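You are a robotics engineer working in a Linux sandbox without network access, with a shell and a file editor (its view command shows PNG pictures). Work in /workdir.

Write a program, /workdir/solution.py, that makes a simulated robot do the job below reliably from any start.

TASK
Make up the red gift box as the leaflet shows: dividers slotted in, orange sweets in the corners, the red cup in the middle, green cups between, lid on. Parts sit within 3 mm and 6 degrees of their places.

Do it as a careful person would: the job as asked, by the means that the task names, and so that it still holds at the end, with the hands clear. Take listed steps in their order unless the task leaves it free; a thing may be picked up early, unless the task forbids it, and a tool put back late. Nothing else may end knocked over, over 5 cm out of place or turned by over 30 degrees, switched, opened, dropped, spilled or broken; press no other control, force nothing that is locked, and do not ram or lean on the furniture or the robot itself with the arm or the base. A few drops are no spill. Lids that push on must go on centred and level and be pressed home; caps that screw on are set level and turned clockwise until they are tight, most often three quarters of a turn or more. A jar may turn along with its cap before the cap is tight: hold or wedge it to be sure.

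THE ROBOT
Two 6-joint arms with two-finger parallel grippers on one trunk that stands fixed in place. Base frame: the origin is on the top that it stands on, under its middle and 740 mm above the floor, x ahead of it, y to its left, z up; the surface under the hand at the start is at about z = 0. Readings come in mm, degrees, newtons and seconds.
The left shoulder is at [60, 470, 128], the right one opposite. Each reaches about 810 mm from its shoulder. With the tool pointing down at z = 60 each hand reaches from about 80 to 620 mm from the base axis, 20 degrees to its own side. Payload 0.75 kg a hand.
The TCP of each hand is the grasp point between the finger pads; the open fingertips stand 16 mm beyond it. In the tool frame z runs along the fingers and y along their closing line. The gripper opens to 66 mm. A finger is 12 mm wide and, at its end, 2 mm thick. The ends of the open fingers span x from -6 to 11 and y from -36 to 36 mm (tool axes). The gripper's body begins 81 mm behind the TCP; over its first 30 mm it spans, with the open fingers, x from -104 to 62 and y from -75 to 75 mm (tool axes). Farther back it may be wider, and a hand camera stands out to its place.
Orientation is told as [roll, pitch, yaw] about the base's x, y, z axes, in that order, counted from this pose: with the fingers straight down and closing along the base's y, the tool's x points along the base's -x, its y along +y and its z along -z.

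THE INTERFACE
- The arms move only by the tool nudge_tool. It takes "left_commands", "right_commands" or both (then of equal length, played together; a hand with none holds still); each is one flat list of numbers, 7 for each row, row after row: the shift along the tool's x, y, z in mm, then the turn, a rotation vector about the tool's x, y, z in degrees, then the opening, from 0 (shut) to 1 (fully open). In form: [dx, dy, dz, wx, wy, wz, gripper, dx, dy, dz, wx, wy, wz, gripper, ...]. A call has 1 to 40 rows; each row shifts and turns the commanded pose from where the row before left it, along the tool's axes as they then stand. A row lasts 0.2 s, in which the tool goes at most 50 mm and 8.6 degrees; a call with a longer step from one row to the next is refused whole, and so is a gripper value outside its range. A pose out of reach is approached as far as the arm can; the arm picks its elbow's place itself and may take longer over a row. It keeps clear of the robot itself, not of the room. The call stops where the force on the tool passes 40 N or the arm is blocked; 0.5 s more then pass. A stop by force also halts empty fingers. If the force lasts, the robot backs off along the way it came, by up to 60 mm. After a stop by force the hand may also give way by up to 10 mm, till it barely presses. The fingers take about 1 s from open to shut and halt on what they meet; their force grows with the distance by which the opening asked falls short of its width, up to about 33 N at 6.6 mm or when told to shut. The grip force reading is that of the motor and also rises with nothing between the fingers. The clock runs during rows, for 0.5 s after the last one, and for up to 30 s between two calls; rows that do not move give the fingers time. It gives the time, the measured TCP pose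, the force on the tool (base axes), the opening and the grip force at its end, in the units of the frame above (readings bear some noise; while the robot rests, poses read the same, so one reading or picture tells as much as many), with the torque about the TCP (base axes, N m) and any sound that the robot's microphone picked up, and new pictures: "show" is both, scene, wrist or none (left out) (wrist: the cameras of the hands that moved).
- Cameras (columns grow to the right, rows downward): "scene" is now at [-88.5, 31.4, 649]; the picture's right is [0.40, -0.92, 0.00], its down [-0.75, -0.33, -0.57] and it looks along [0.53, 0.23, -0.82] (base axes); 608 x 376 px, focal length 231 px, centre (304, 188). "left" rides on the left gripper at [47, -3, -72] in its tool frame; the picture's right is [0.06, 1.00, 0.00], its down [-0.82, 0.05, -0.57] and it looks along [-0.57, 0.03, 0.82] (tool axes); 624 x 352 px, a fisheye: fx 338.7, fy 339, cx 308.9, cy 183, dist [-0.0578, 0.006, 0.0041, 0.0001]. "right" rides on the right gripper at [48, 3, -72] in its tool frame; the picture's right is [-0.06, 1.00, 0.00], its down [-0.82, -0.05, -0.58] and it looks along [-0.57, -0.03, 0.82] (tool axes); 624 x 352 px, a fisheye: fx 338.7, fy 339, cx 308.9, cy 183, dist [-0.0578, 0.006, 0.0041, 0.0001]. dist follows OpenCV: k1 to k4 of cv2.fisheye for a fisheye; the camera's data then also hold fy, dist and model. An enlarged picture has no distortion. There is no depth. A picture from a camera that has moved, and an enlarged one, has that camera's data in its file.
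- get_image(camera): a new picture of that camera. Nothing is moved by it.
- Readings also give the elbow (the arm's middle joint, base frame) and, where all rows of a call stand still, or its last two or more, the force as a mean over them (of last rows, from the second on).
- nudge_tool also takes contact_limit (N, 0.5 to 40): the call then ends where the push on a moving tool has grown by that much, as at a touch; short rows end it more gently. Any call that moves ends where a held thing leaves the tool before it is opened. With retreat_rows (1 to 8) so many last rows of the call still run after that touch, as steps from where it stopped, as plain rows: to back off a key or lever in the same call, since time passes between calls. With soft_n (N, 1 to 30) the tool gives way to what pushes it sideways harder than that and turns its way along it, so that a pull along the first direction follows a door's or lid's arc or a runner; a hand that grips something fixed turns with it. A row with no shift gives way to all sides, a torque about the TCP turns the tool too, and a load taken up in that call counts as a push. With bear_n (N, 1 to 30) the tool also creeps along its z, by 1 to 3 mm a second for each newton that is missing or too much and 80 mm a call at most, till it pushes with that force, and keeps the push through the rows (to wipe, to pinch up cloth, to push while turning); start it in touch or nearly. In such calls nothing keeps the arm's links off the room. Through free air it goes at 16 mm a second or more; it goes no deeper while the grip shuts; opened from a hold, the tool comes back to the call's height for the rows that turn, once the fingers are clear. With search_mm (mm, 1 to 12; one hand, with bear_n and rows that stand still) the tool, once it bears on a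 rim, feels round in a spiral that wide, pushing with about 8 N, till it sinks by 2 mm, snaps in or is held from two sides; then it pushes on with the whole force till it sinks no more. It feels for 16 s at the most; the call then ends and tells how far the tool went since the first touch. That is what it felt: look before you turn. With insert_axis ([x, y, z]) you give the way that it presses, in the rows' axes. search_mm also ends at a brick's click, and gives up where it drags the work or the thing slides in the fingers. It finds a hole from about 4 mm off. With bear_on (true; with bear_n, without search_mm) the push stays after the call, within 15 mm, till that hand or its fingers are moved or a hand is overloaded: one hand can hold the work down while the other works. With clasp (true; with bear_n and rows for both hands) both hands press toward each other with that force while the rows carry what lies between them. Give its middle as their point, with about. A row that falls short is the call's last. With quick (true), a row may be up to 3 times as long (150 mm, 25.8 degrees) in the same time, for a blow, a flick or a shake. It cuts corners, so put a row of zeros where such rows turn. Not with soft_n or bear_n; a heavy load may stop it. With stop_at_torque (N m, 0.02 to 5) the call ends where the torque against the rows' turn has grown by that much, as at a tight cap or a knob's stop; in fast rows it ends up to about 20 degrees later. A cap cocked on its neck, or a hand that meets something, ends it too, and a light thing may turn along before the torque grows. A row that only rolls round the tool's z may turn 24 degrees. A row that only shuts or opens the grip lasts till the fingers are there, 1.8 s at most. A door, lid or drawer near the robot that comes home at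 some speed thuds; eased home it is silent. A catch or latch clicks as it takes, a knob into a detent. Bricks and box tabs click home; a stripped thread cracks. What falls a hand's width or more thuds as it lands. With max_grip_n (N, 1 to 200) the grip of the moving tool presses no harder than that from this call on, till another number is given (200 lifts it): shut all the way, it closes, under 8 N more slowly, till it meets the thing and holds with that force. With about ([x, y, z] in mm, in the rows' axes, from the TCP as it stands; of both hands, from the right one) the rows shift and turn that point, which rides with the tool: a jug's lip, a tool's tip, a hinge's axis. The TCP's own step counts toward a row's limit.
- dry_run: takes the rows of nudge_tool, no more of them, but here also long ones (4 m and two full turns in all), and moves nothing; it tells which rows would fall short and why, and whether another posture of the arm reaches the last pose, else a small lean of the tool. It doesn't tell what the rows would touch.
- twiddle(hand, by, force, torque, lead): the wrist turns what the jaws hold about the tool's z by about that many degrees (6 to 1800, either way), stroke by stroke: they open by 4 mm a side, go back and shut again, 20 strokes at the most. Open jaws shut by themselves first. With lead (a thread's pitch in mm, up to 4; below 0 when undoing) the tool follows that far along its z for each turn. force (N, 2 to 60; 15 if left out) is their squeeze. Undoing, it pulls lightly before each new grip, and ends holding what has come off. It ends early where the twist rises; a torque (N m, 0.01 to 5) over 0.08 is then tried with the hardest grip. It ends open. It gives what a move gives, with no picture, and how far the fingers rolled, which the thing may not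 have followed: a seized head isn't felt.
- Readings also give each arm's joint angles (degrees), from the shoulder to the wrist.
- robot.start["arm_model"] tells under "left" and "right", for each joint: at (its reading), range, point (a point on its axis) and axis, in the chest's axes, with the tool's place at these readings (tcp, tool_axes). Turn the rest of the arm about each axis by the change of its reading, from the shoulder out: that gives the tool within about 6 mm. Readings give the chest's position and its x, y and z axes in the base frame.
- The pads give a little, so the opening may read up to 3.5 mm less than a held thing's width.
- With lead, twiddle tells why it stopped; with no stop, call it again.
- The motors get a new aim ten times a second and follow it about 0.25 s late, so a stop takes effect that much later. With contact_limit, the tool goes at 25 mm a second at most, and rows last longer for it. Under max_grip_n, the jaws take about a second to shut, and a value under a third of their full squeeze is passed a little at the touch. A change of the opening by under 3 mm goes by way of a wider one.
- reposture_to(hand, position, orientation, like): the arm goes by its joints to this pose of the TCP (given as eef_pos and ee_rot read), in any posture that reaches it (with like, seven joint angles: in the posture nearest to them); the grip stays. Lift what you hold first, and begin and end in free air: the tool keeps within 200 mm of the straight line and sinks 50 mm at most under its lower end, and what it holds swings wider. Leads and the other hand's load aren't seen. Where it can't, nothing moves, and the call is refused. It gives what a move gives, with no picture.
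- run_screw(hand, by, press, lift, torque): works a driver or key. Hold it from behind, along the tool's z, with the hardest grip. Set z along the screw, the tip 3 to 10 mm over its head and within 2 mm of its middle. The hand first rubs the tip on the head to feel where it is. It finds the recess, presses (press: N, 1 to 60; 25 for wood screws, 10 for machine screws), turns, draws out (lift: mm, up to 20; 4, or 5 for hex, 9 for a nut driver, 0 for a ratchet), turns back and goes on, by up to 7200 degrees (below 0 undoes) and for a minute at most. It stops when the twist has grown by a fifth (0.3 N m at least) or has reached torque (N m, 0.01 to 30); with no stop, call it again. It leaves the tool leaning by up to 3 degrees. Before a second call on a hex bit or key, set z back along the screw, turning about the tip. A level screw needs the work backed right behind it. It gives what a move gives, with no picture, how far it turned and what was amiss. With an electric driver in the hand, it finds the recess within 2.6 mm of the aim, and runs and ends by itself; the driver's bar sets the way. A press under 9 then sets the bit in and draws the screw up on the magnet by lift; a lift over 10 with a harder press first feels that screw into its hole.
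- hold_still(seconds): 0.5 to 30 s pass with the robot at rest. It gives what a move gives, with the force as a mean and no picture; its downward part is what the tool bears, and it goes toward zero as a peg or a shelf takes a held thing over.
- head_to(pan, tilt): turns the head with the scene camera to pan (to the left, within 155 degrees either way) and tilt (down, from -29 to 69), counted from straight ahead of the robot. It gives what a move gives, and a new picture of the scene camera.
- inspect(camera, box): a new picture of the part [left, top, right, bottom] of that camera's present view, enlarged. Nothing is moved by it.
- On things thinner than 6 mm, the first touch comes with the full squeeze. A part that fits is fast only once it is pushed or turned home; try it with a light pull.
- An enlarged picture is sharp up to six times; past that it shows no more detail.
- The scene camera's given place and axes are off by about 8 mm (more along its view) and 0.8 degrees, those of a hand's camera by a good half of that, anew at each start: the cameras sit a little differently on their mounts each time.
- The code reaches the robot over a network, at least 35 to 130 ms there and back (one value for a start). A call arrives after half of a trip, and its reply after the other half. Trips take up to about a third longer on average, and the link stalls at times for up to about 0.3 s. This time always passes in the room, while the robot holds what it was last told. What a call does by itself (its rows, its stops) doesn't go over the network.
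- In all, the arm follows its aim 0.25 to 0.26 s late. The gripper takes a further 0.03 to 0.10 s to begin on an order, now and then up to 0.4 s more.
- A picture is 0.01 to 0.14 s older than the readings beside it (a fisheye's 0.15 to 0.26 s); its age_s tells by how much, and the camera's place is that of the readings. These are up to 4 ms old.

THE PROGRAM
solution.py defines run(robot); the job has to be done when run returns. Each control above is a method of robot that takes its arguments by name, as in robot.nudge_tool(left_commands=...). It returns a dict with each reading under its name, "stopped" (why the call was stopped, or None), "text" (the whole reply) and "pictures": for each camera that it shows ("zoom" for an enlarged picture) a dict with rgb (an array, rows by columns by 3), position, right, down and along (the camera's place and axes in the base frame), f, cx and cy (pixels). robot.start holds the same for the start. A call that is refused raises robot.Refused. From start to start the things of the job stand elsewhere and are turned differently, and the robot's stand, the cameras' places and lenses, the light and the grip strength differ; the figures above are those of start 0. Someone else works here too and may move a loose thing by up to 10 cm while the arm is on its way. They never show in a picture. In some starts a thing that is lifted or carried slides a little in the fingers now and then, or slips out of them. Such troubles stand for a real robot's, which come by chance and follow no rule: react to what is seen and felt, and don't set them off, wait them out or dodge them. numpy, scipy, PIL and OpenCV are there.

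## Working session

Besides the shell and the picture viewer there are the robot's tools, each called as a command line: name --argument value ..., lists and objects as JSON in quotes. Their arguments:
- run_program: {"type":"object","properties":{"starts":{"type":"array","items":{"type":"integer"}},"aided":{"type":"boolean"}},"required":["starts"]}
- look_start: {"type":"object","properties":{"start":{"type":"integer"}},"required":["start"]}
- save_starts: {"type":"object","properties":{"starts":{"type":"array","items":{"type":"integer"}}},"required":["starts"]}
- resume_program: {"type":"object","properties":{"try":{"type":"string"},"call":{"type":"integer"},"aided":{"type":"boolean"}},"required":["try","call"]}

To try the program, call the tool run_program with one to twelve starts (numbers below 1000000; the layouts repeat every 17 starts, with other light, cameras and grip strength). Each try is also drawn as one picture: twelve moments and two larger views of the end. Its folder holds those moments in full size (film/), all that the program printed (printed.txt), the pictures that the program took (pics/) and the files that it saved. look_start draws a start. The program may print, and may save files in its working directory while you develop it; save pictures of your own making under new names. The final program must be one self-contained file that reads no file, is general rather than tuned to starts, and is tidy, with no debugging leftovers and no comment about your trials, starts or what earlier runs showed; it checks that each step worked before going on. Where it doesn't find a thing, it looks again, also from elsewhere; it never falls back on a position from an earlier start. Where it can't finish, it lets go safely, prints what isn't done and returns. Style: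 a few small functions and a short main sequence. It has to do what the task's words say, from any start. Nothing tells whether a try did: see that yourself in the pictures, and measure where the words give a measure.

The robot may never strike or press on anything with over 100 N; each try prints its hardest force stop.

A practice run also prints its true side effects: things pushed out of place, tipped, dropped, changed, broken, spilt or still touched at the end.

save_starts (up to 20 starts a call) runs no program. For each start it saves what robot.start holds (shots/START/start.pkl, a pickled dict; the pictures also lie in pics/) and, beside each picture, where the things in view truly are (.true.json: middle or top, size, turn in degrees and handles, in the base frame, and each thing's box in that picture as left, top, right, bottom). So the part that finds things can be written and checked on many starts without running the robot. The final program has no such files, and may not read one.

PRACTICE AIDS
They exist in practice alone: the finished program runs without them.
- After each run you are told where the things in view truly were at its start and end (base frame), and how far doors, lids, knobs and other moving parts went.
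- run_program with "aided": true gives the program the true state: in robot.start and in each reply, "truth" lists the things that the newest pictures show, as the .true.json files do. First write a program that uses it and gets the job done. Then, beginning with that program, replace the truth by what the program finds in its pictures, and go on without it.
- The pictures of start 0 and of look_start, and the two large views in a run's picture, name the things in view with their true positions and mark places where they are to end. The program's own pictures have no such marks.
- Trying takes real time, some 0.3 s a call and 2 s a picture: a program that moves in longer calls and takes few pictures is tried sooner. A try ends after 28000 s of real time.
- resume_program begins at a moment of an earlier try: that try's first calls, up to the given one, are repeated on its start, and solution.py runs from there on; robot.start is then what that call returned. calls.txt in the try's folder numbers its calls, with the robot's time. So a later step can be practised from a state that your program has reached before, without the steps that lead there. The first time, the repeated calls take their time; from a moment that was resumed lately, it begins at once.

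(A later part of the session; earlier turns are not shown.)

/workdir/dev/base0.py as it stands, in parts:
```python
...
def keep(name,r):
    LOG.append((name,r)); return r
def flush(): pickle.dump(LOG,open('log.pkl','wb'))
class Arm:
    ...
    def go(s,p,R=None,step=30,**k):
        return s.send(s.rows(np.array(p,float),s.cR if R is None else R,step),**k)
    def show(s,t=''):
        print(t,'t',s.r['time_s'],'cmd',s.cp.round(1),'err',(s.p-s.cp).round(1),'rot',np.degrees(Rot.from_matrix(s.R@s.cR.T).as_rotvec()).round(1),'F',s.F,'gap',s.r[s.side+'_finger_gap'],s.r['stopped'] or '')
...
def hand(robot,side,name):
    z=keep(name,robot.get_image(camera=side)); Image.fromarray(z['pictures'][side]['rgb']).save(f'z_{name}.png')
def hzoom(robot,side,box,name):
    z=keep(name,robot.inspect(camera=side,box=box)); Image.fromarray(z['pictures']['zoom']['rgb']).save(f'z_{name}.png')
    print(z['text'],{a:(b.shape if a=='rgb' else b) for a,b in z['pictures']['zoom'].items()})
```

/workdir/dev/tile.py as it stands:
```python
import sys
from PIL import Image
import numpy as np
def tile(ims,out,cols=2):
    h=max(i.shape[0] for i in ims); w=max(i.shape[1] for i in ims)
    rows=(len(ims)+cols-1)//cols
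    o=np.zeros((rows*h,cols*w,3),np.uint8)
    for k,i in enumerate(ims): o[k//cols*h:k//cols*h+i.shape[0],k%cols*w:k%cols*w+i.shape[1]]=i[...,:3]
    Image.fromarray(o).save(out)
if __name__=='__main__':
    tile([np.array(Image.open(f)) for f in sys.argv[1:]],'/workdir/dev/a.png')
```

View /workdir/dev/a.png

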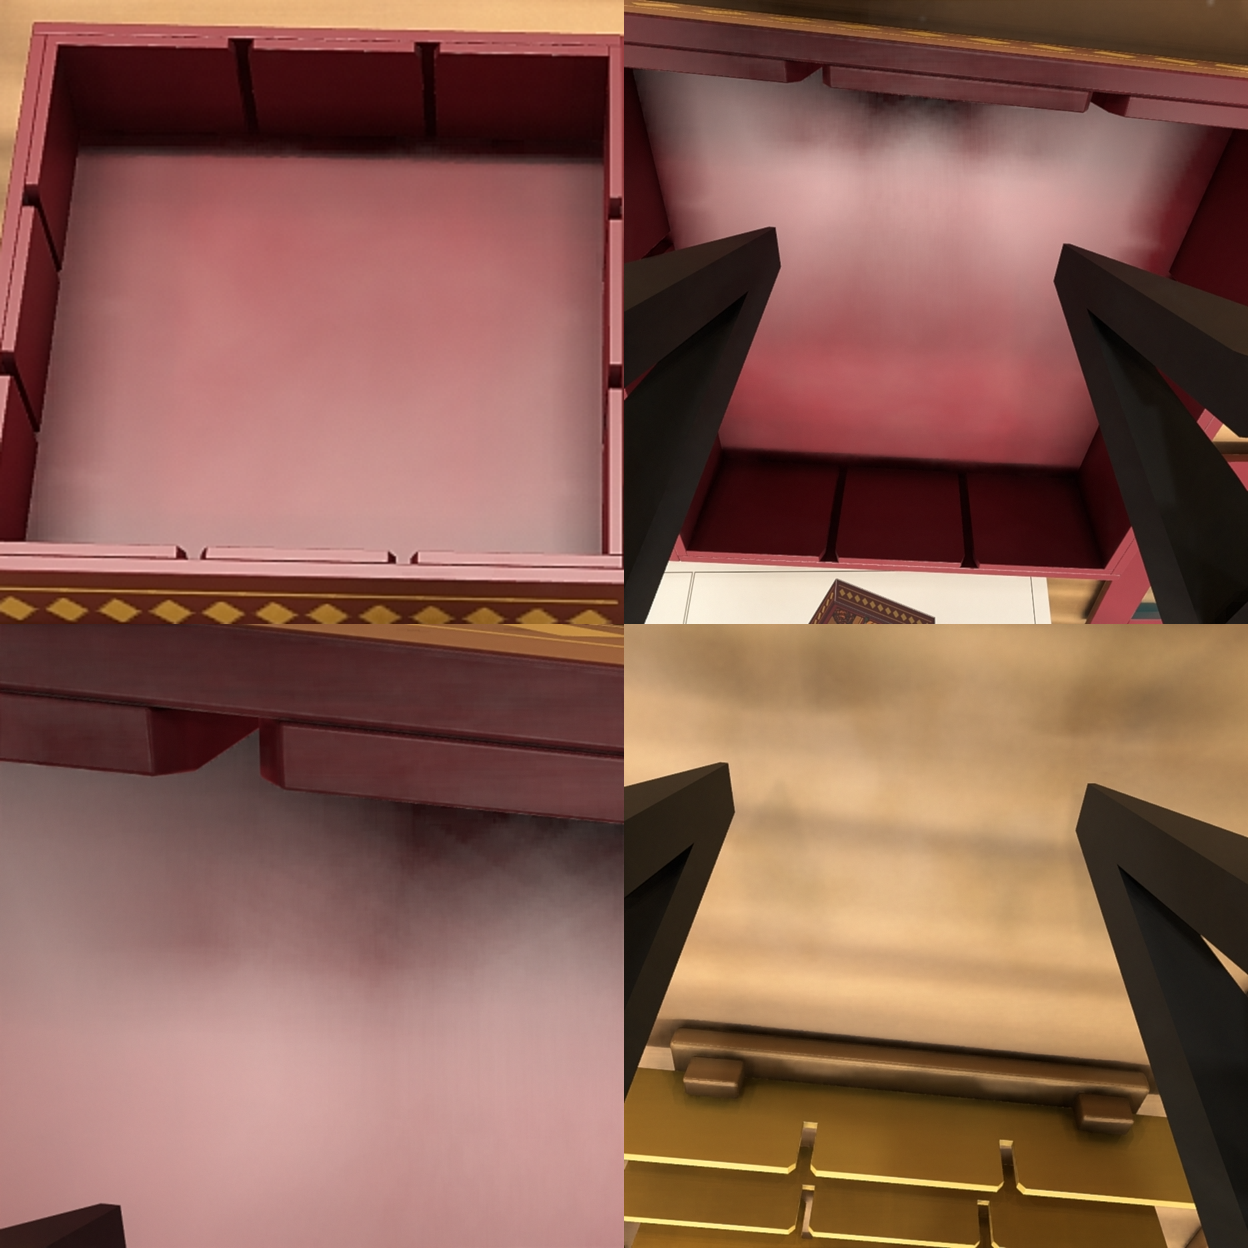

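```bash
cd /workdir; cat > dev/vis0.py <<'E'
import numpy as np, cv2, pickle
from scipy.spatial.transform import Rotation as Rot
from scipy.optimize import least_squares
from PIL import Image
from tile import tile
np.set_printoptions(suppress=True,precision=2,linewidth=180)
DOWN=np.diag([-1.,1.,-1.])
def rpy(a): return Rot.from_euler('xyz',a,degrees=True).as_matrix()@DOWN
def pose(p=(0,0,0),R=np.eye(3)):
    T=np.eye(4);T[:3,:3]=R;T[:3,3]=p;return T
def rz(a): return Rot.from_euler('z',a,degrees=True).as_matrix()
def twist(x): return pose(x[:3],Rot.from_rotvec(np.radians(x[3:6])).as_matrix())
def untwist(T): return np.r_[T[:3,3],np.degrees(Rot.from_matrix(T[:3,:3]).as_rotvec())]
inv=np.linalg.inv
def app(T,X): return np.asarray(X,float)@T[:3,:3].T+T[:3,3]
class View:
    def __init__(s,pic):
        s.rgb=pic['rgb']; R=Rot.from_matrix(np.array([pic['right'],pic['down'],pic['along']]).T).as_matrix()
        s.T=pose(pic['position'],R); s.f=np.array([pic['f'],pic.get('fy',pic['f'])]); s.c=np.array([pic['cx'],pic['cy']])-0.5; s.k=pic.get('dist')
    def px(s,X):
        if s.k is None: return X[...,:2]/X[...,2:]*s.f+s.c
        r=np.hypot(X[...,0],X[...,1])+1e-9; t=np.arctan2(r,X[...,2])
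        return X[...,:2]*(t*np.polyval([*s.k[::-1],1],t*t)/r)[...,None]*s.f+s.c
    def ray(s,uv):
        m=(np.asarray(uv,float)-s.c)/s.f
        if s.k is None: d=np.concatenate([m,np.ones_like(m[...,:1])],-1); return d/np.linalg.norm(d,axis=-1,keepdims=True)
        r=np.linalg.norm(m,axis=-1,keepdims=True)+1e-9; t=r
        for _ in range(6): t=r/np.polyval([*s.k[::-1],1],t*t)
        return np.concatenate([m/r*np.sin(t),np.cos(t)],-1)
def sample(img,uv):
    uv=uv.astype(np.float32); return cv2.remap(img,uv[...,0],uv[...,1],cv2.INTER_LINEAR)
def load(run):
    return pickle.load(open(f'/workdir/runs/{run}/log.pkl','rb'))
def view(r): return View(next(iter(r['pictures'].values())))
E
cat > dev/t1.py <<'E'
from vis0 import *
L=dict(load('005_start11'))
v=view(L['sbox']); print(v.f,v.c)
B=pose([274,58,0],rz(-1))
X=np.array([[96,96,52],[96,-96,52],[-96,-96,52],[-96,96,52],[-96,96,0],[-96,-96,0]])
print(v.px(app(inv(v.T)@B,X)))
T=inv(v.T)@B
im=v.rgb.astype(np.float32)
red=(im[...,0]-im[...,1])-2*(im[...,1]-im[...,2])
E=[(X[0],X[1]),(X[1],X[2]),(X[3],X[0]),(X[5],X[4])]
for rng in (25,10,4,3):
    P=np.vstack([a+(b-a)*np.linspace(.1,.9,30)[:,None] for a,b in E]); D=np.vstack([np.tile((b-a)/192,(30,1)) for a,b in E])
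    u=v.px(app(T,P)); t=v.px(app(T,P+D))-u; t/=np.linalg.norm(t,axis=1)[:,None]; n=np.c_[-t[:,1],t[:,0]]
    s=np.arange(-rng,rng+.01,.25); pr=sample(cv2.GaussianBlur(red,(0,0),1),u[:,None]+n[:,None]*s[:,None]); g=np.gradient(pr,axis=1); q=u+n*s[g.argmax(1)][:,None]
    r=least_squares(lambda x:np.r_[((v.px(app(T@twist(x),P))-q)*n).sum(1),x*[.01,.01,.01,.5,.5,.1]],np.zeros(6),loss='soft_l1'); T=T@twist(r.x); print(r.x,r.fun[:120].reshape(4,-1).mean(1),r.fun.std())
print(untwist(inv(B)@v.T@T))
g=np.arange(-100,100,0.2); G=np.stack(np.meshgrid(-g,-g,indexing='ij'),-1); o=sample(v.rgb,v.px(app(T,np.concatenate([G,52+0*G[...,:1]],-1))))
for name,line in [('x at y=0',o[:,480:520].mean(1)),('y at x=0',o[480:520].mean(0)),('y along far liner',o[52:58].mean(0)),('x along right liner',o[:,940:948].mean(1)),('y along near liner',o[940:948].mean(0))]:
    d=np.linalg.norm(np.gradient(line,axis=0),axis=1)*5; sg=np.gradient(line.sum(1))
    from scipy.signal import find_peaks
    from scipy.ndimage import gaussian_filter1d as gf
    print(name,[(round(float(-g[i]),1),int(d[i]*np.sign(sg[i]))) for i in find_peaks(gf(d,1.2),height=14)[0]])
g2=np.arange(55,-3,-.2); G=np.stack(np.meshgrid(g2,-g,indexing='ij'),-1); o2=sample(v.rgb,v.px(app(T,np.stack([-96+0*G[...,0],G[...,1],G[...,0]],-1))))
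o3=sample(v.rgb,v.px(app(T,np.stack([86.5+0*G[...,0],G[...,1],G[...,0]],-1))))
line=o3[80:160].mean(0); d=np.linalg.norm(np.gradient(line,axis=0),axis=1)*5; print([(round(float(-g[i]),1),int(d[i])) for i in find_peaks(gf(d,1.2),height=14)[0]])
Image.fromarray(np.vstack([o2,o3])).save('a.png')
E
cd dev; python3 t1.py
```

```text
[1164.8 1164.8] [402.3 244.5]
[[160.45  37.89]
 [464.16  41.84]
 [467.18 319.39]
 [120.96 314.25]
 [139.61 350.85]
 [462.87 355.73]]
[ 6.79  0.1  -5.66  1.47  8.99  0.56] [-0.18  0.33  0.51  2.64] 3.2050705958907924
[ 1.28  0.1  -0.89  0.14  0.47  0.17] [-0.19  0.46  0.55 -2.06] 2.531827939172349
[-0.66  0.02  0.22  0.05 -0.47 -0.14] [-0.19  0.44  0.51 -0.33] 1.4124069183435737
[ 0.09  0.05 -0.1   0.05 -0.05  0.05] [-0.19  0.39  0.49 -0.31] 1.4052308039662755
[ 7.37  0.3  -6.53  1.71  8.93  0.61]
x at y=0 [(96.0, -147), (91.4, 39), (90.4, -56), (85.8, -204), (41.0, 23), (39.2, 29), (37.6, 55)]
y at x=0 [(96.4, -132), (92.0, -163), (91.4, 157), (87.8, -227), (83.0, -32), (80.2, 22), (77.0, 123), (-85.6, -121), (-87.4, 220), (-91.2, -157), (-91.8, 202), (-96.0, -104)]
y along far liner [(98.2, -161), (94.0, -32), (93.0, 83), (83.8, -14), (64.6, -25), (56.2, -19), (53.0, -19), (34.8, -218), (26.4, 197), (3.0, -21), (-25.8, -184), (-34.2, 207), (-89.0, -115), (-89.6, 116), (-93.0, -44), (-94.2, 85), (-98.8, 343)]
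x along right liner [(96.4, -201), (91.8, -24), (86.2, -145), (23.6, -150), (14.4, 239), (-42.2, -263), (-51.4, 190)]
y along near liner [(94.0, 234), (90.2, -324), (85.8, -284), (75.4, 123), (-83.4, -176), (-85.4, 253), (-88.8, -451), (-89.4, 411), (-93.4, -246)]
[(99.2, 26), (98.6, 28), (97.8, 26), (96.4, 28), (95.2, 69), (93.8, 72), (92.6, 61), (32.0, 26), (27.6, 35), (-29.0, 40), (-32.8, 27), (-90.8, 164), (-94.6, 42), (-95.8, 48), (-99.2, 52)]
```

View /workdir/dev/a.png

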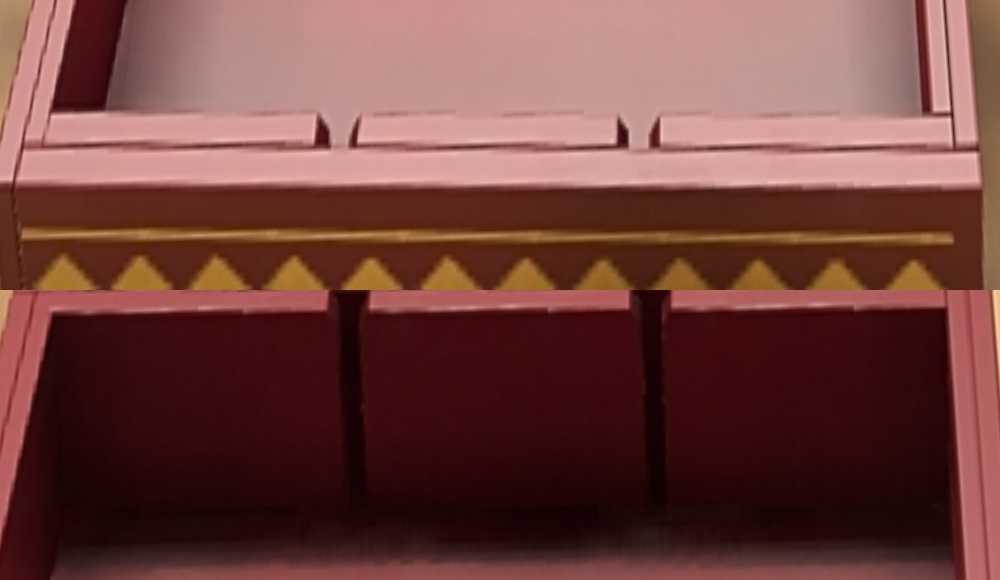

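```bash
cd /workdir; cat >> dev/vis0.py <<'E'
def ramp(x,a,b): return np.clip((x-a)/(b-a),0,1)
def hsv(rgb):
    h=cv2.cvtColor(cv2.GaussianBlur(rgb.astype(np.float32)/255,(0,0),0.7),cv2.COLOR_RGB2HSV)
    return (h[...,0]+180)%360-180,h[...,1],h[...,2]
def rimness(rgb):
    h,s,v=hsv(rgb)
    return (ramp(abs(h+8),28,16)*ramp(s,.08,.18)*v).astype(np.float32)
def seg(a,b,out,step=4):
    a,b=np.array(a,float),np.array(b,float); n=max(1,int(np.linalg.norm(b-a)/step))
    P=a+(b-a)*((np.arange(n)+.5)/n)[:,None]
    return np.stack([P,np.tile((b-a)/np.linalg.norm(b-a),(n,1)),np.tile(out,(n,1))],1)
def around(E): return np.vstack([E@rz(a).T for a in (0,90,180,270)])
def box_edges(inner=86.5,zi=52):
    E=[seg([96,-92,52],[96,92,52],[1,0,0])]
    for a,b in ((-83,-36),(-23,23),(36,83)): E.append(seg([inner,a,zi],[inner,b,zi],[-1,0,0]))
    return around(np.vstack(E))
def project(v,T,E):
    u=v.px(app(T,E[:,0])); t=v.px(app(T,E[:,0]+.5*E[:,1]))-u; o=v.px(app(T,E[:,0]+.5*E[:,2]))-u
    n=np.c_[-t[:,1],t[:,0]]; n/=np.linalg.norm(n,axis=1)[:,None]+1e-9; n*=np.sign((n*o).sum(1))[:,None]
    return u,n
def coarse(v,F,T,E,rng,w=2,rolls=(-6,-3,0,3,6),scales=(-12,0,12)):
    Fb=cv2.GaussianBlur(F,(0,0),w*.7); g=np.arange(-rng,rng+1,w); S=np.stack(np.meshgrid(g,g),-1).reshape(-1,1,2); best=(-1,)
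    c=app(T,E[:,0]).mean(0); ax=c/np.linalg.norm(c)
    for r in rolls:
      for d in scales:
        T1=twist(np.r_[ax*d,ax*r])@T; u,n=project(v,T1,E)
        sc=np.clip(sample(Fb,u-n*w+S)-sample(Fb,u+n*w+S),-.2,.2).mean(1); k=sc.argmax()
        if sc[k]>best[0]: best=(sc[k],T1,S[k,0])
    d=v.ray(v.px(c)+best[2])
    return twist(np.r_[0,0,0,np.degrees(np.cross(ax,d))])@best[1]
def find(v,F,u,n,rng):
    s=np.arange(-rng-4,rng+4.01,.5); pts=u[:,None]+n[:,None]*s[:,None]
    f=sample(F,pts); col=sample(v.rgb.astype(np.float32),pts)
    k=np.r_[np.ones(4),0,-np.ones(4)][None]/4
    st=cv2.filter2D(f,-1,k); i=(st*np.exp(-.5*(s/rng)**2)*(abs(s)<=rng)).argmax(1).clip(7,len(s)-8); a=np.arange(len(u))
    win=col[a[:,None],i[:,None]+np.arange(-5,6)]; ci,co=win[:,:2].mean(1),win[:,-2:].mean(1)
    frac=(((win-co[:,None])*(ci-co)[:,None]).sum(2)/(((ci-co)**2).sum(1)[:,None]+1)).clip(0,1)
    off=s[i]+(frac[:,1:-1].sum(1)-4.5)*.5
    far=col[a,i+7]; dark=(far.max(1)<85)&(far.max(1)-far.min(1)<.45*far.max(1)+3)
    H,W=F.shape; q=u+n*off[:,None]
    ok=(st[a,i]>.1)&~dark&(q>4).all(1)&(q<[W-5,H-5]).all(1)
    return q,ok
def refine(v,F,T,E,rngs=(8,5,3,2)):
    for rng in rngs:
        u,n=project(v,T,E); q,ok=find(v,F,u,n,rng); P=E[ok,0]
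        r=least_squares(lambda x:np.r_[((v.px(app(T@twist(x),P))-q[ok])*n[ok]).sum(1),x*.02],np.zeros(6),loss='cauchy',f_scale=rng/4); T=T@twist(r.x)
    res=np.full(len(E),np.nan); res[ok]=-r.fun[:-6]
    return T,res
def draw(v,T,E,res=None,im=None):
    im=v.rgb.copy() if im is None else im; u,n=project(v,T,E)
    for i,p in enumerate(u):
        if abs(p).max()<2000: cv2.circle(im,tuple(int(x) for x in p*16),12,(0,255,0) if res is None or abs(res[i])<1 else (0,0,255),-1,cv2.LINE_AA,4)
    return im
E
cat > dev/t1.py <<'E'
from vis0 import *
LL=load('005_start11');L=dict(LL)
B=pose([274,58,0],rz(-1)); E=box_edges(); ims=[]; out=[]
for k,r in LL:
    if k=='arm': arm=r
    if not(k in('sbox','close','closez') or k.startswith('hb') or k.startswith('sarm')): continue
    v=view(r); F=rimness(v.rgb); T=inv(v.T)@B
    T=coarse(v,F,T,E,50,3);T=coarse(v,F,T,E,10,2,(-2,-1,0,1,2),(-6,0,6)); T,res=refine(v,F,T,E)
    C=B@inv(T); e=np.r_[C[:3,3]-v.T[:3,3],untwist(C@inv(v.T))[3:]]
    R=res.reshape(4,-1); R=np.where(abs(R)<1.5,R,np.nan)
    extra=''
    if k[0]=='h':
        H=pose(arm['left_eef_pos'],rpy(arm['left_ee_rot'])); Ht=C@inv(v.T)@H; extra=(Ht[:3,3]-H[:3,3]).round(1),arm['left_joint angles']
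        print(k,e.round(1),*extra,(abs(res)<1).sum())
    else: print(k,e,(abs(res)<1).sum(),np.nanmedian(R[:,:46],1),np.nanmedian(R[:,46:],1))
    if k in('sbox','hb0','hb8','hb20'): ims.append(draw(v,T,E,res))
    out.append((k,T))
pickle.dump(dict(out),open('T5.pkl','wb'))
tile(ims,'a.png')
E
cd dev; python3 t1.py 2>&1 | grep -v -i warn
```

```text
  else: print(k,e,(abs(res)<1).sum(),np.nanmedian(R[:,:46],1),np.nanmedian(R[:,46:],1))
sbox [-6.35 -2.   -0.96 -0.03 -0.62  0.47] 237 [-0.27 -0.3  -0.03 -0.22] [-0.57 -0.57 -1.42 -1.16]
hb0 [-10.6  -3.8  11.9  -1.7  -1.    1.1] [-9.5 -4.9 12.6] [67.2, 18.2, 0.0, 78.9, 0.0, 83.3, 67.2] 176
hb1 [-10.4  -4.3  11.7  -1.5  -0.8   1.2] [-9.4 -5.3 12.3] [67.2, 19.1, 0.0, 83.3, 0.0, 78.1, 67.2] 172
hb2 [-10.7  -4.3  11.3  -1.5  -1.    1.1] [-9.6 -5.3 12. ] [67.2, 19.2, 0.0, 79.8, 0.0, 82.9, 67.2] 177
hb3 [-10.3  -4.6  11.8  -1.5  -1.    1.2] [-9.1 -5.4 12.5] [66.2, 16.0, 0.0, 84.3, 0.0, 81.5, 66.1] 174
hb4 [-10.5  -4.   11.7  -1.6  -1.    1.2] [-9.4 -5.1 12.4] [67.0, 18.3, 0.0, 79.7, 0.0, 83.0, 66.9] 174
hb5 [-12.2  -3.7  11.1  -1.7  -1.4   1.1] [-10.6  -4.8  12.1] [64.7, 19.8, 0.0, 77.3, -0.1, 83.8, 64.8] 155
hb6 [-14.   -4.4  11.   -1.5  -1.9   1.1] [-11.8  -5.3  12.5] [62.6, 23.4, 0.0, 80.5, -0.1, 76.5, 62.6] 140
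sarm0 [-7.45 -3.23 -1.73  0.08 -0.74  0.49] 160 [-0.29 -0.16 -0.13 -0.37] [  nan -0.47 -1.2  -1.02]
hb7 [-6.8  1.9 10.5 -1.9 -1.1  1.1] [-4.6 -0.5 12.1] [60.3, 16.3, 0.0, 83.9, -0.2, 81.6, -29.5] 148
hb8 [-7.4  1.1 10.3 -1.8 -1.3  1.1] [-4.9 -1.2 11.9] [60.3, 16.2, 0.0, 88.2, -0.2, 76.5, -29.6] 138
hb9 [-7.2  0.8 10.7 -1.8 -1.3  1.1] [-4.7 -1.3 12.1] [60.3, 16.2, 0.0, 84.8, -0.2, 81.4, -29.6] 152
hb10 [-7.5  3.7 10.  -2.3 -1.3  1.2] [-4.9  1.  11.9] [57.9, 16.8, 0.0, 81.9, -0.2, 82.4, -32.0] 162
hb11 [-7.5  1.6 10.5 -1.9 -1.2  1.1] [-5.1 -0.7 12.1] [60.2, 16.2, 0.0, 83.9, -0.2, 81.8, -30.0] 145
hb12 [-7.3  2.3 10.6 -2.  -1.1  1.1] [-5.  -0.1 12.3] [61.3, 18.2, 0.0, 79.9, -0.2, 83.0, -28.8] 124
hb13 [-7.8  3.1 10.3 -2.3 -1.2  1.1] [-5.4  0.4 12.2] [62.5, 23.5, 0.0, 80.7, -0.2, 76.5, -27.6] 102
sarm-90 [-6.06 -2.31 -0.28 -0.   -0.57  0.45] 196 [-0.37 -0.28 -0.04 -0.29] [-0.37 -0.43 -1.2  -0.92]
hb14 [-4.7 -6.5 13.8 -1.6 -0.5  1.1] [-5.  -8.6 12.4] [64.5, 29.6, 0.0, 62.1, -0.1, 89.0, 154.5] 167
hb15 [-4.5 -6.4 13.9 -1.7 -0.4  1.2] [-4.9 -8.7 12.5] [64.6, 30.2, 0.0, 66.0, 0.0, 84.2, 154.5] 164
hb16 [-4.4 -6.6 13.8 -1.7 -0.4  1.1] [-4.8 -8.8 12.4] [64.6, 30.3, 0.0, 61.5, 0.0, 89.5, 154.5] 166
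hb17 [-5.1 -6.2 14.1 -1.8 -0.5  1.2] [-5.5 -8.5 12.5] [66.7, 29.5, 0.0, 64.1, 0.0, 88.4, 156.5] 162
hb18 [-4.5 -6.8 13.8 -1.6 -0.4  1.1] [-4.9 -8.9 12.4] [64.6, 29.8, 0.0, 61.8, 0.0, 89.5, 154.7] 168
hb19 [-5.4 -8.7 13.4 -1.3 -0.7  1. ] [ -5.4 -10.3  12.2] [63.7, 27.2, 0.0, 67.8, 0.0, 87.0, 153.7] 148
hb20 [ -4.5 -10.5  13.5  -1.   -0.7   1.1] [ -4.6 -11.8  12.6] [62.7, 25.2, 0.0, 80.6, 0.0, 76.1, 152.6] 112
sarm90 [-5.55 -1.69 -0.45 -0.03 -0.54  0.43] 199 [-0.33 -0.24 -0.06 -0.43] [-0.23 -0.45 -1.33 -1.15]
hb21 [-10.9  -4.4  11.3  -1.5  -1.1   1.1] [-9.6 -5.4 12.1] [67.0, 19.8, 0.0, 79.9, 0.0, 82.7, 67.1] 172
hb22 [-10.4  -4.3  11.6  -1.6  -0.9   1.2] [-9.4 -5.4 12.2] [67.0, 19.7, 0.0, 83.3, 0.0, 77.7, 67.1] 170
hb23 [-11.3  -4.5  11.1  -1.5  -1.1   1.1] [-10.   -5.6  11.9] [67.1, 19.7, 0.0, 80.1, 0.0, 82.6, 67.1] 172
hb24 [-10.3  -4.6  11.7  -1.5  -1.    1.2] [-9.1 -5.5 12.4] [66.2, 16.0, 0.0, 84.4, 0.0, 81.3, 66.1] 173
hb25 [-10.5  -3.8  11.5  -1.6  -1.    1.2] [-9.4 -4.9 12.1] [67.0, 18.0, 0.0, 80.4, 0.0, 82.5, 66.9] 178
hb26 [-12.4  -3.6  11.1  -1.7  -1.4   1.1] [-10.7  -4.8  12.2] [64.8, 19.7, 0.0, 77.8, 0.0, 83.4, 64.8] 159
hb27 [-14.2  -4.3  11.   -1.6  -1.9   1.1] [-11.9  -5.3  12.4] [62.7, 23.4, 0.0, 80.8, 0.0, 76.1, 62.6] 134
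sarm0 [-5.63 -3.62 -0.67  0.11 -0.56  0.5 ] 162 [-0.03 -0.24 -0.13 -0.4 ] [  nan -0.46 -1.2  -1.09]
close [-10.92  -4.19  11.41  -1.6   -0.98   1.05] 169 [-0.24 -0.4  -0.19  0.78] [-0.25 -0.44 -0.63  0.13]
closez [-13.56  -4.49   5.96  -1.58  -2.55   1.12] 114 [-0.12   nan  0.01   nan] [-0.21  0.27   nan  0.45]
```

View /workdir/dev/a.png

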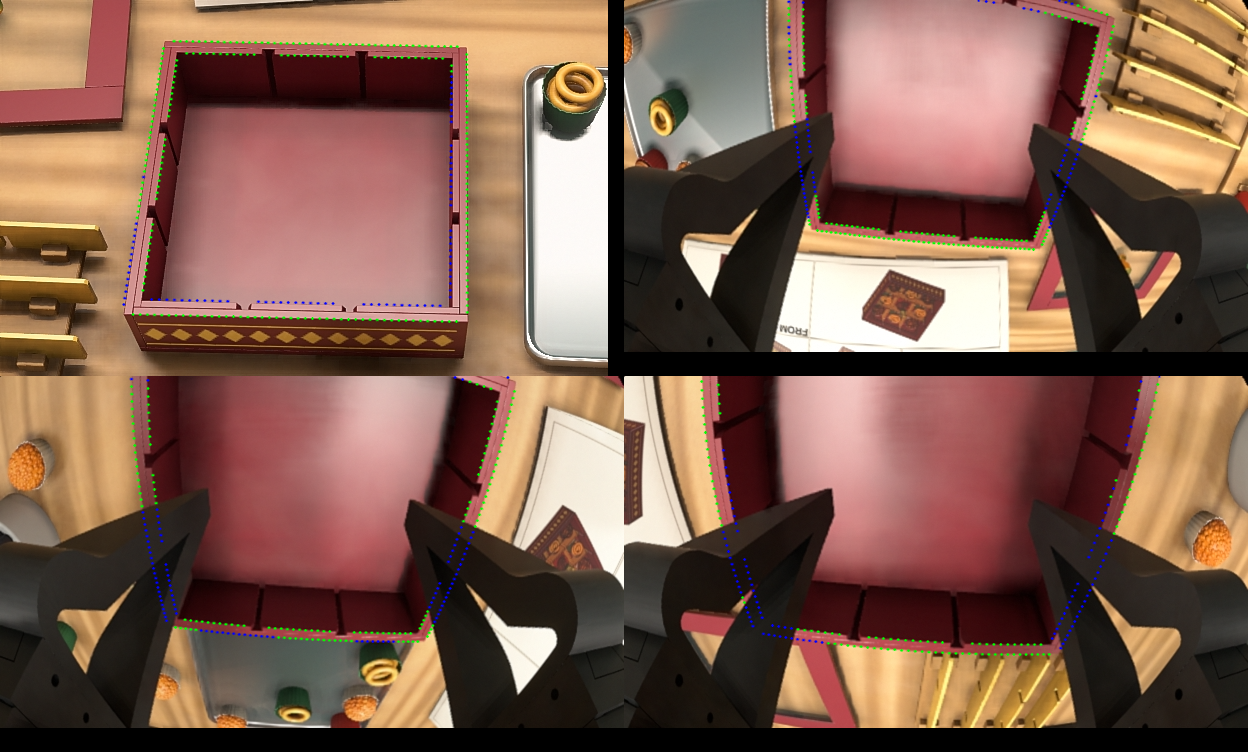

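```bash
cd /workdir/dev; cat > t2.py <<'E'
from vis0 import *
LL=load('005_start11')
D=[];ims=[]
ph=np.radians(np.arange(15,64,.1)); yy=np.arange(-1.2,1.2,.002)
for k,r in LL:
    if k=='arm': arm=r
    if k[0]=='g':
        v=view(r); H=pose(arm['left_eef_pos'],rpy(arm['left_ee_rot'])); M=inv(H)@v.T
        d=np.stack(np.broadcast_arrays(-np.sin(ph)[:,None],yy[None],np.cos(ph)[:,None]),-1)
        im=sample(v.rgb,v.px(d@M[:3,:3])); D.append((arm['left_finger_gap'],im))
        ims.append((255*(im/255)**.5).astype(np.uint8))
print(M.round(4).tolist())
tile([ims[0],ims[2]],'a.png',1)
for i in range(60,490,15):
    o=[]
    for g,im in D[:3]:
        row=im[i].astype(int); dark=(row.max(1)<75)&(np.ptp(row,axis=1)<25); c=615+i//20
        l=np.nonzero(dark[:c])[0]; r=np.nonzero(dark[c:])[0]+c
        if not len(l) or not len(r): break
        li,ri=l[-1],r[0]; ro=ri
        while ro<len(yy)-1 and dark[ro]: ro+=1
        o.append((g,yy[li]+.001,yy[ri]-.001,yy[ro]-.001))
    if len(o)<3: continue
    o=np.array(o); a,b=np.polyfit(o[:,0],o[:,2]-o[:,1],1); rho=1/a; a2,b2=np.polyfit(o[:,0]/2,o[:,3],1); mid=((o[:,2]+o[:,1])/2*rho).mean()
    print(round(np.degrees(ph[i]),1),'inner x,z,halfgap,mid',np.array([M[0,3]-rho*np.sin(ph[i]),M[2,3]+rho*np.cos(ph[i]),b*rho/2,mid+M[1,3]]),'outer x,z,y',np.array([M[0,3]-np.sin(ph[i])/a2,M[2,3]+np.cos(ph[i])/a2,b2/a2-mid]))
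E
python3 t2.py
```

```text
[[0.0587, -0.8159, -0.5752, 46.5671], [0.9983, 0.0495, 0.0317, -2.6699], [0.0026, -0.5761, 0.8174, -70.9666], [0.0, 0.0, 0.0, 1.0]]
25.5 inner x,z,halfgap,mid [ 6.17 13.73 -0.36 -0.61] outer x,z,y [ 4.87 16.46  4.22]
27.0 inner x,z,halfgap,mid [ 3.91 12.76  1.87  0.21] outer x,z,y [-58.53 135.3   54.49]
28.5 inner x,z,halfgap,mid [-46.71 100.84  26.97   5.87] outer x,z,y [-19.32  50.38  17.16]
30.0 inner x,z,halfgap,mid [-51.33  98.59  30.11   3.73] outer x,z,y [ 254.15 -430.51 -216.5 ]
31.5 inner x,z,halfgap,mid [-57.76  99.28  35.07   3.65] outer x,z,y [ 11.07 -13.03  16.06]
33.0 inner x,z,halfgap,mid [-10.37  16.71   3.86  -0.51] outer x,z,y [-23.68  37.21  13.08]
34.5 inner x,z,halfgap,mid [-17.83  22.73   6.28   0.51] outer x,z,y [  96.19 -143.17  -64.26]
36.0 inner x,z,halfgap,mid [-18.92  19.17   6.52   0.52] outer x,z,y [  69.26 -102.2   -47.19]
37.5 inner x,z,halfgap,mid [-33.89  33.89  10.17   2.79] outer x,z,y [ 33.48 -53.91  -9.17]
39.0 inner x,z,halfgap,mid [-17.11   7.67   4.34  -0.68] outer x,z,y [ 10.88 -26.9   -4.91]
40.5 inner x,z,halfgap,mid [-62.06  56.22  18.56   6.75] outer x,z,y [ 10.23 -28.42   5.05]
42.0 inner x,z,halfgap,mid [-20.86   3.91   4.8    0.02] outer x,z,y [  83.23 -111.69  -59.66]
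43.5 inner x,z,halfgap,mid [-22.15   1.45   5.62  -0.47] outer x,z,y [ 213.22 -246.58 -159.08]
45.0 inner x,z,halfgap,mid [-21.27  -3.13   5.37  -0.69] outer x,z,y [-219.92  195.53  193.69]
46.5 inner x,z,halfgap,mid [-78.57  47.78  20.75   8.43] outer x,z,y [-152.48  117.92  128.5 ]
48.0 inner x,z,halfgap,mid [-184.36  136.96   53.68  -12.61] outer x,z,y [ 206.68 -215.13  -75.36]
49.5 inner x,z,halfgap,mid [-23.94 -10.75   6.03  -0.6 ] outer x,z,y [ 11.27 -40.82  -1.19]
51.0 inner x,z,halfgap,mid [-221.33  145.97   64.26  -14.85] outer x,z,y [  98.07 -112.67  -34.75]
52.5 inner x,z,halfgap,mid [-26.06 -15.24   6.47  -0.38] outer x,z,y [-17.1  -22.11  23.21]
54.0 inner x,z,halfgap,mid [-27.17 -17.39   6.53  -0.03] outer x,z,y [-17.89 -24.14  23.53]
55.5 inner x,z,halfgap,mid [-27.63 -19.97   6.57   0.03] outer x,z,y [ 114.18 -117.43  -83.23]
57.0 inner x,z,halfgap,mid [-26.28 -23.66   5.68   0.28] outer x,z,y [ 112.48 -113.77  -88.51]
58.5 inner x,z,halfgap,mid [-27.21 -25.76   5.89   0.36] outer x,z,y [ 111.29 -110.63  -87.23]
60.0 inner x,z,halfgap,mid [-27.5  -28.2    5.99   0.35] outer x,z,y [ 108.85 -106.92  -98.24]
61.5 inner x,z,halfgap,mid [-28.06 -30.45   6.58  -0.18] outer x,z,y [-145.     33.05  228.99]
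63.0 inner x,z,halfgap,mid [-35.74 -29.03   8.85   0.72] outer x,z,y [-183.8    46.41  276.64]
```

View /workdir/dev/a.png

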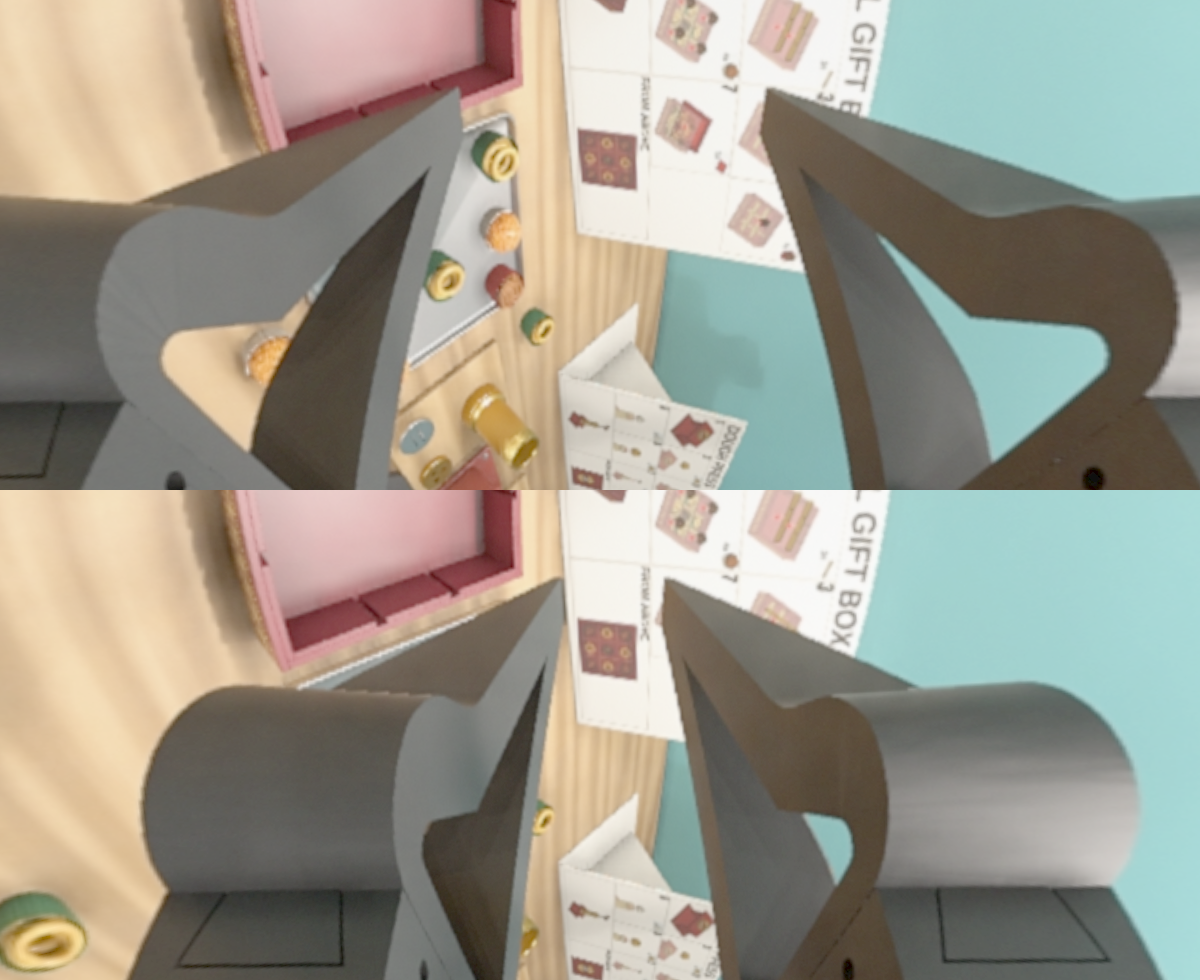

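```bash
cd /workdir; cat > dev/kin0.py <<'E'
TOOL=np.array([[0,0,1.],[0,1,0],[-1,0,0]])
UP,FORE,HAND=305.85,300.,200.
def fk(S,q):
    a,b=np.radians(q[1]),np.radians(q[1]+q[2]); Z=Rot.from_euler('z',q[0],degrees=True).as_matrix()
    R=(Rot.from_euler('ZY',[q[0],q[1]+q[2]],degrees=True)*Rot.from_euler('XYX',q[3:],degrees=True)).as_matrix()@TOOL
    return S+Z@[UP*np.cos(a)+FORE*np.cos(b),0,-UP*np.sin(a)-FORE*np.sin(b)]+HAND*R[:,2],R
def ik(S,p,R):
    w=p-HAND*R[:,2]-S; d=np.linalg.norm(w); e=np.arccos((d*d-UP**2-FORE**2)/(2*UP*FORE))
    q=np.degrees([np.arctan2(w[1],w[0]),-np.arcsin(w[2]/d)-np.arctan2(FORE*np.sin(e),UP+FORE*np.cos(e)),e])
    return np.r_[q,(Rot.from_euler('ZY',[q[0],q[1]+q[2]],degrees=True).inv()*Rot.from_matrix(R@TOOL.T)).as_euler('XYX',degrees=True)]
E
cat dev/base0.py dev/kin0.py > solution.py; cat >> solution.py <<'E'
def run(robot):
    L,R=Arm(robot,'left'),Arm(robot,'right'); keep('start',robot.start)
    rng=np.random.default_rng(0); D=[]
    for A,S,p in ((R,np.array([60,-470,128.]),[300,-200,130]),(L,np.array([60,470,128.]),[300,60,130])):
        A.go(p,rpy([0,0,0])); q0=ik(S,A.cp,A.cR); q=q0.copy()
        for i in range(70):
            if i%5==0: d=rng.normal(0,.5,6)-(q-q0)*.15
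            if i%5!=4: q=q+d*rng.uniform(.2,1.3,6)
            A.go(*fk(S,q)); D.append((A.side,q.copy(),ik(S,A.p,A.R),A.r))
        A.go([300,A.cp[1]*1.5,280],rpy([0,0,0]))
    pickle.dump(D,open('fr.pkl','wb'))
    T=robot.start['truth']
    for n,name in enumerate(['orange laddu','cup of fried rings','cup of fried coils']):
        c=min((t['centre'] for t in T if t['name']==name),key=lambda c:np.hypot(c[0]-250,c[1]+200))
        Rm=rpy([0,25,0]); tip=np.array([c[0],c[1],110.])
        R.go(tip-16*Rm[:,2],Rm); R.go(R.cp); keep('arm',R.r); hand(robot,'right',f's{n}a')
        R.go(R.cp-[0,0,45]); R.go(R.cp); keep('arm',R.r); hand(robot,'right',f's{n}b'); hzoom(robot,'right',[230,40,390,200],f's{n}z')
        R.go(R.cp+[0,0,45]); R.go([c[0]-90,c[1],90],rpy([0,-20,0])); R.go(R.cp); hzoom(robot,'right',[250,90,370,210],f's{n}s'); R.go(R.cp+[0,0,45])
    R.go([300,-300,280],rpy([0,0,0]))
    c=[t['centre'] for t in T if t['name']=='window lid'][0]
    L.go([c[0],c[1],120],rpy([0,0,0])); L.go(L.cp); keep('arm',L.r); hand(robot,'left','lid0')
    L.go([c[0],c[1],45]); L.go(L.cp+np.array([c[0],c[1],33])-L.p); L.show(); keep('arm',L.r); hand(robot,'left','lid1')
    L.g=0; L.go(L.cp); L.show(); L.go(L.cp+[0,0,170],step=10); L.show(); hand(robot,'left','lid2')
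    L.go([330,120,260],step=10)
    R.go([330,-110,200],rpy([0,-60,90])); R.go(R.cp); R.show(); hand(robot,'right','lid3');hzoom(robot,'right',[160,0,470,310],'lid4')
    flush()
E
```

```text
(no output)
```

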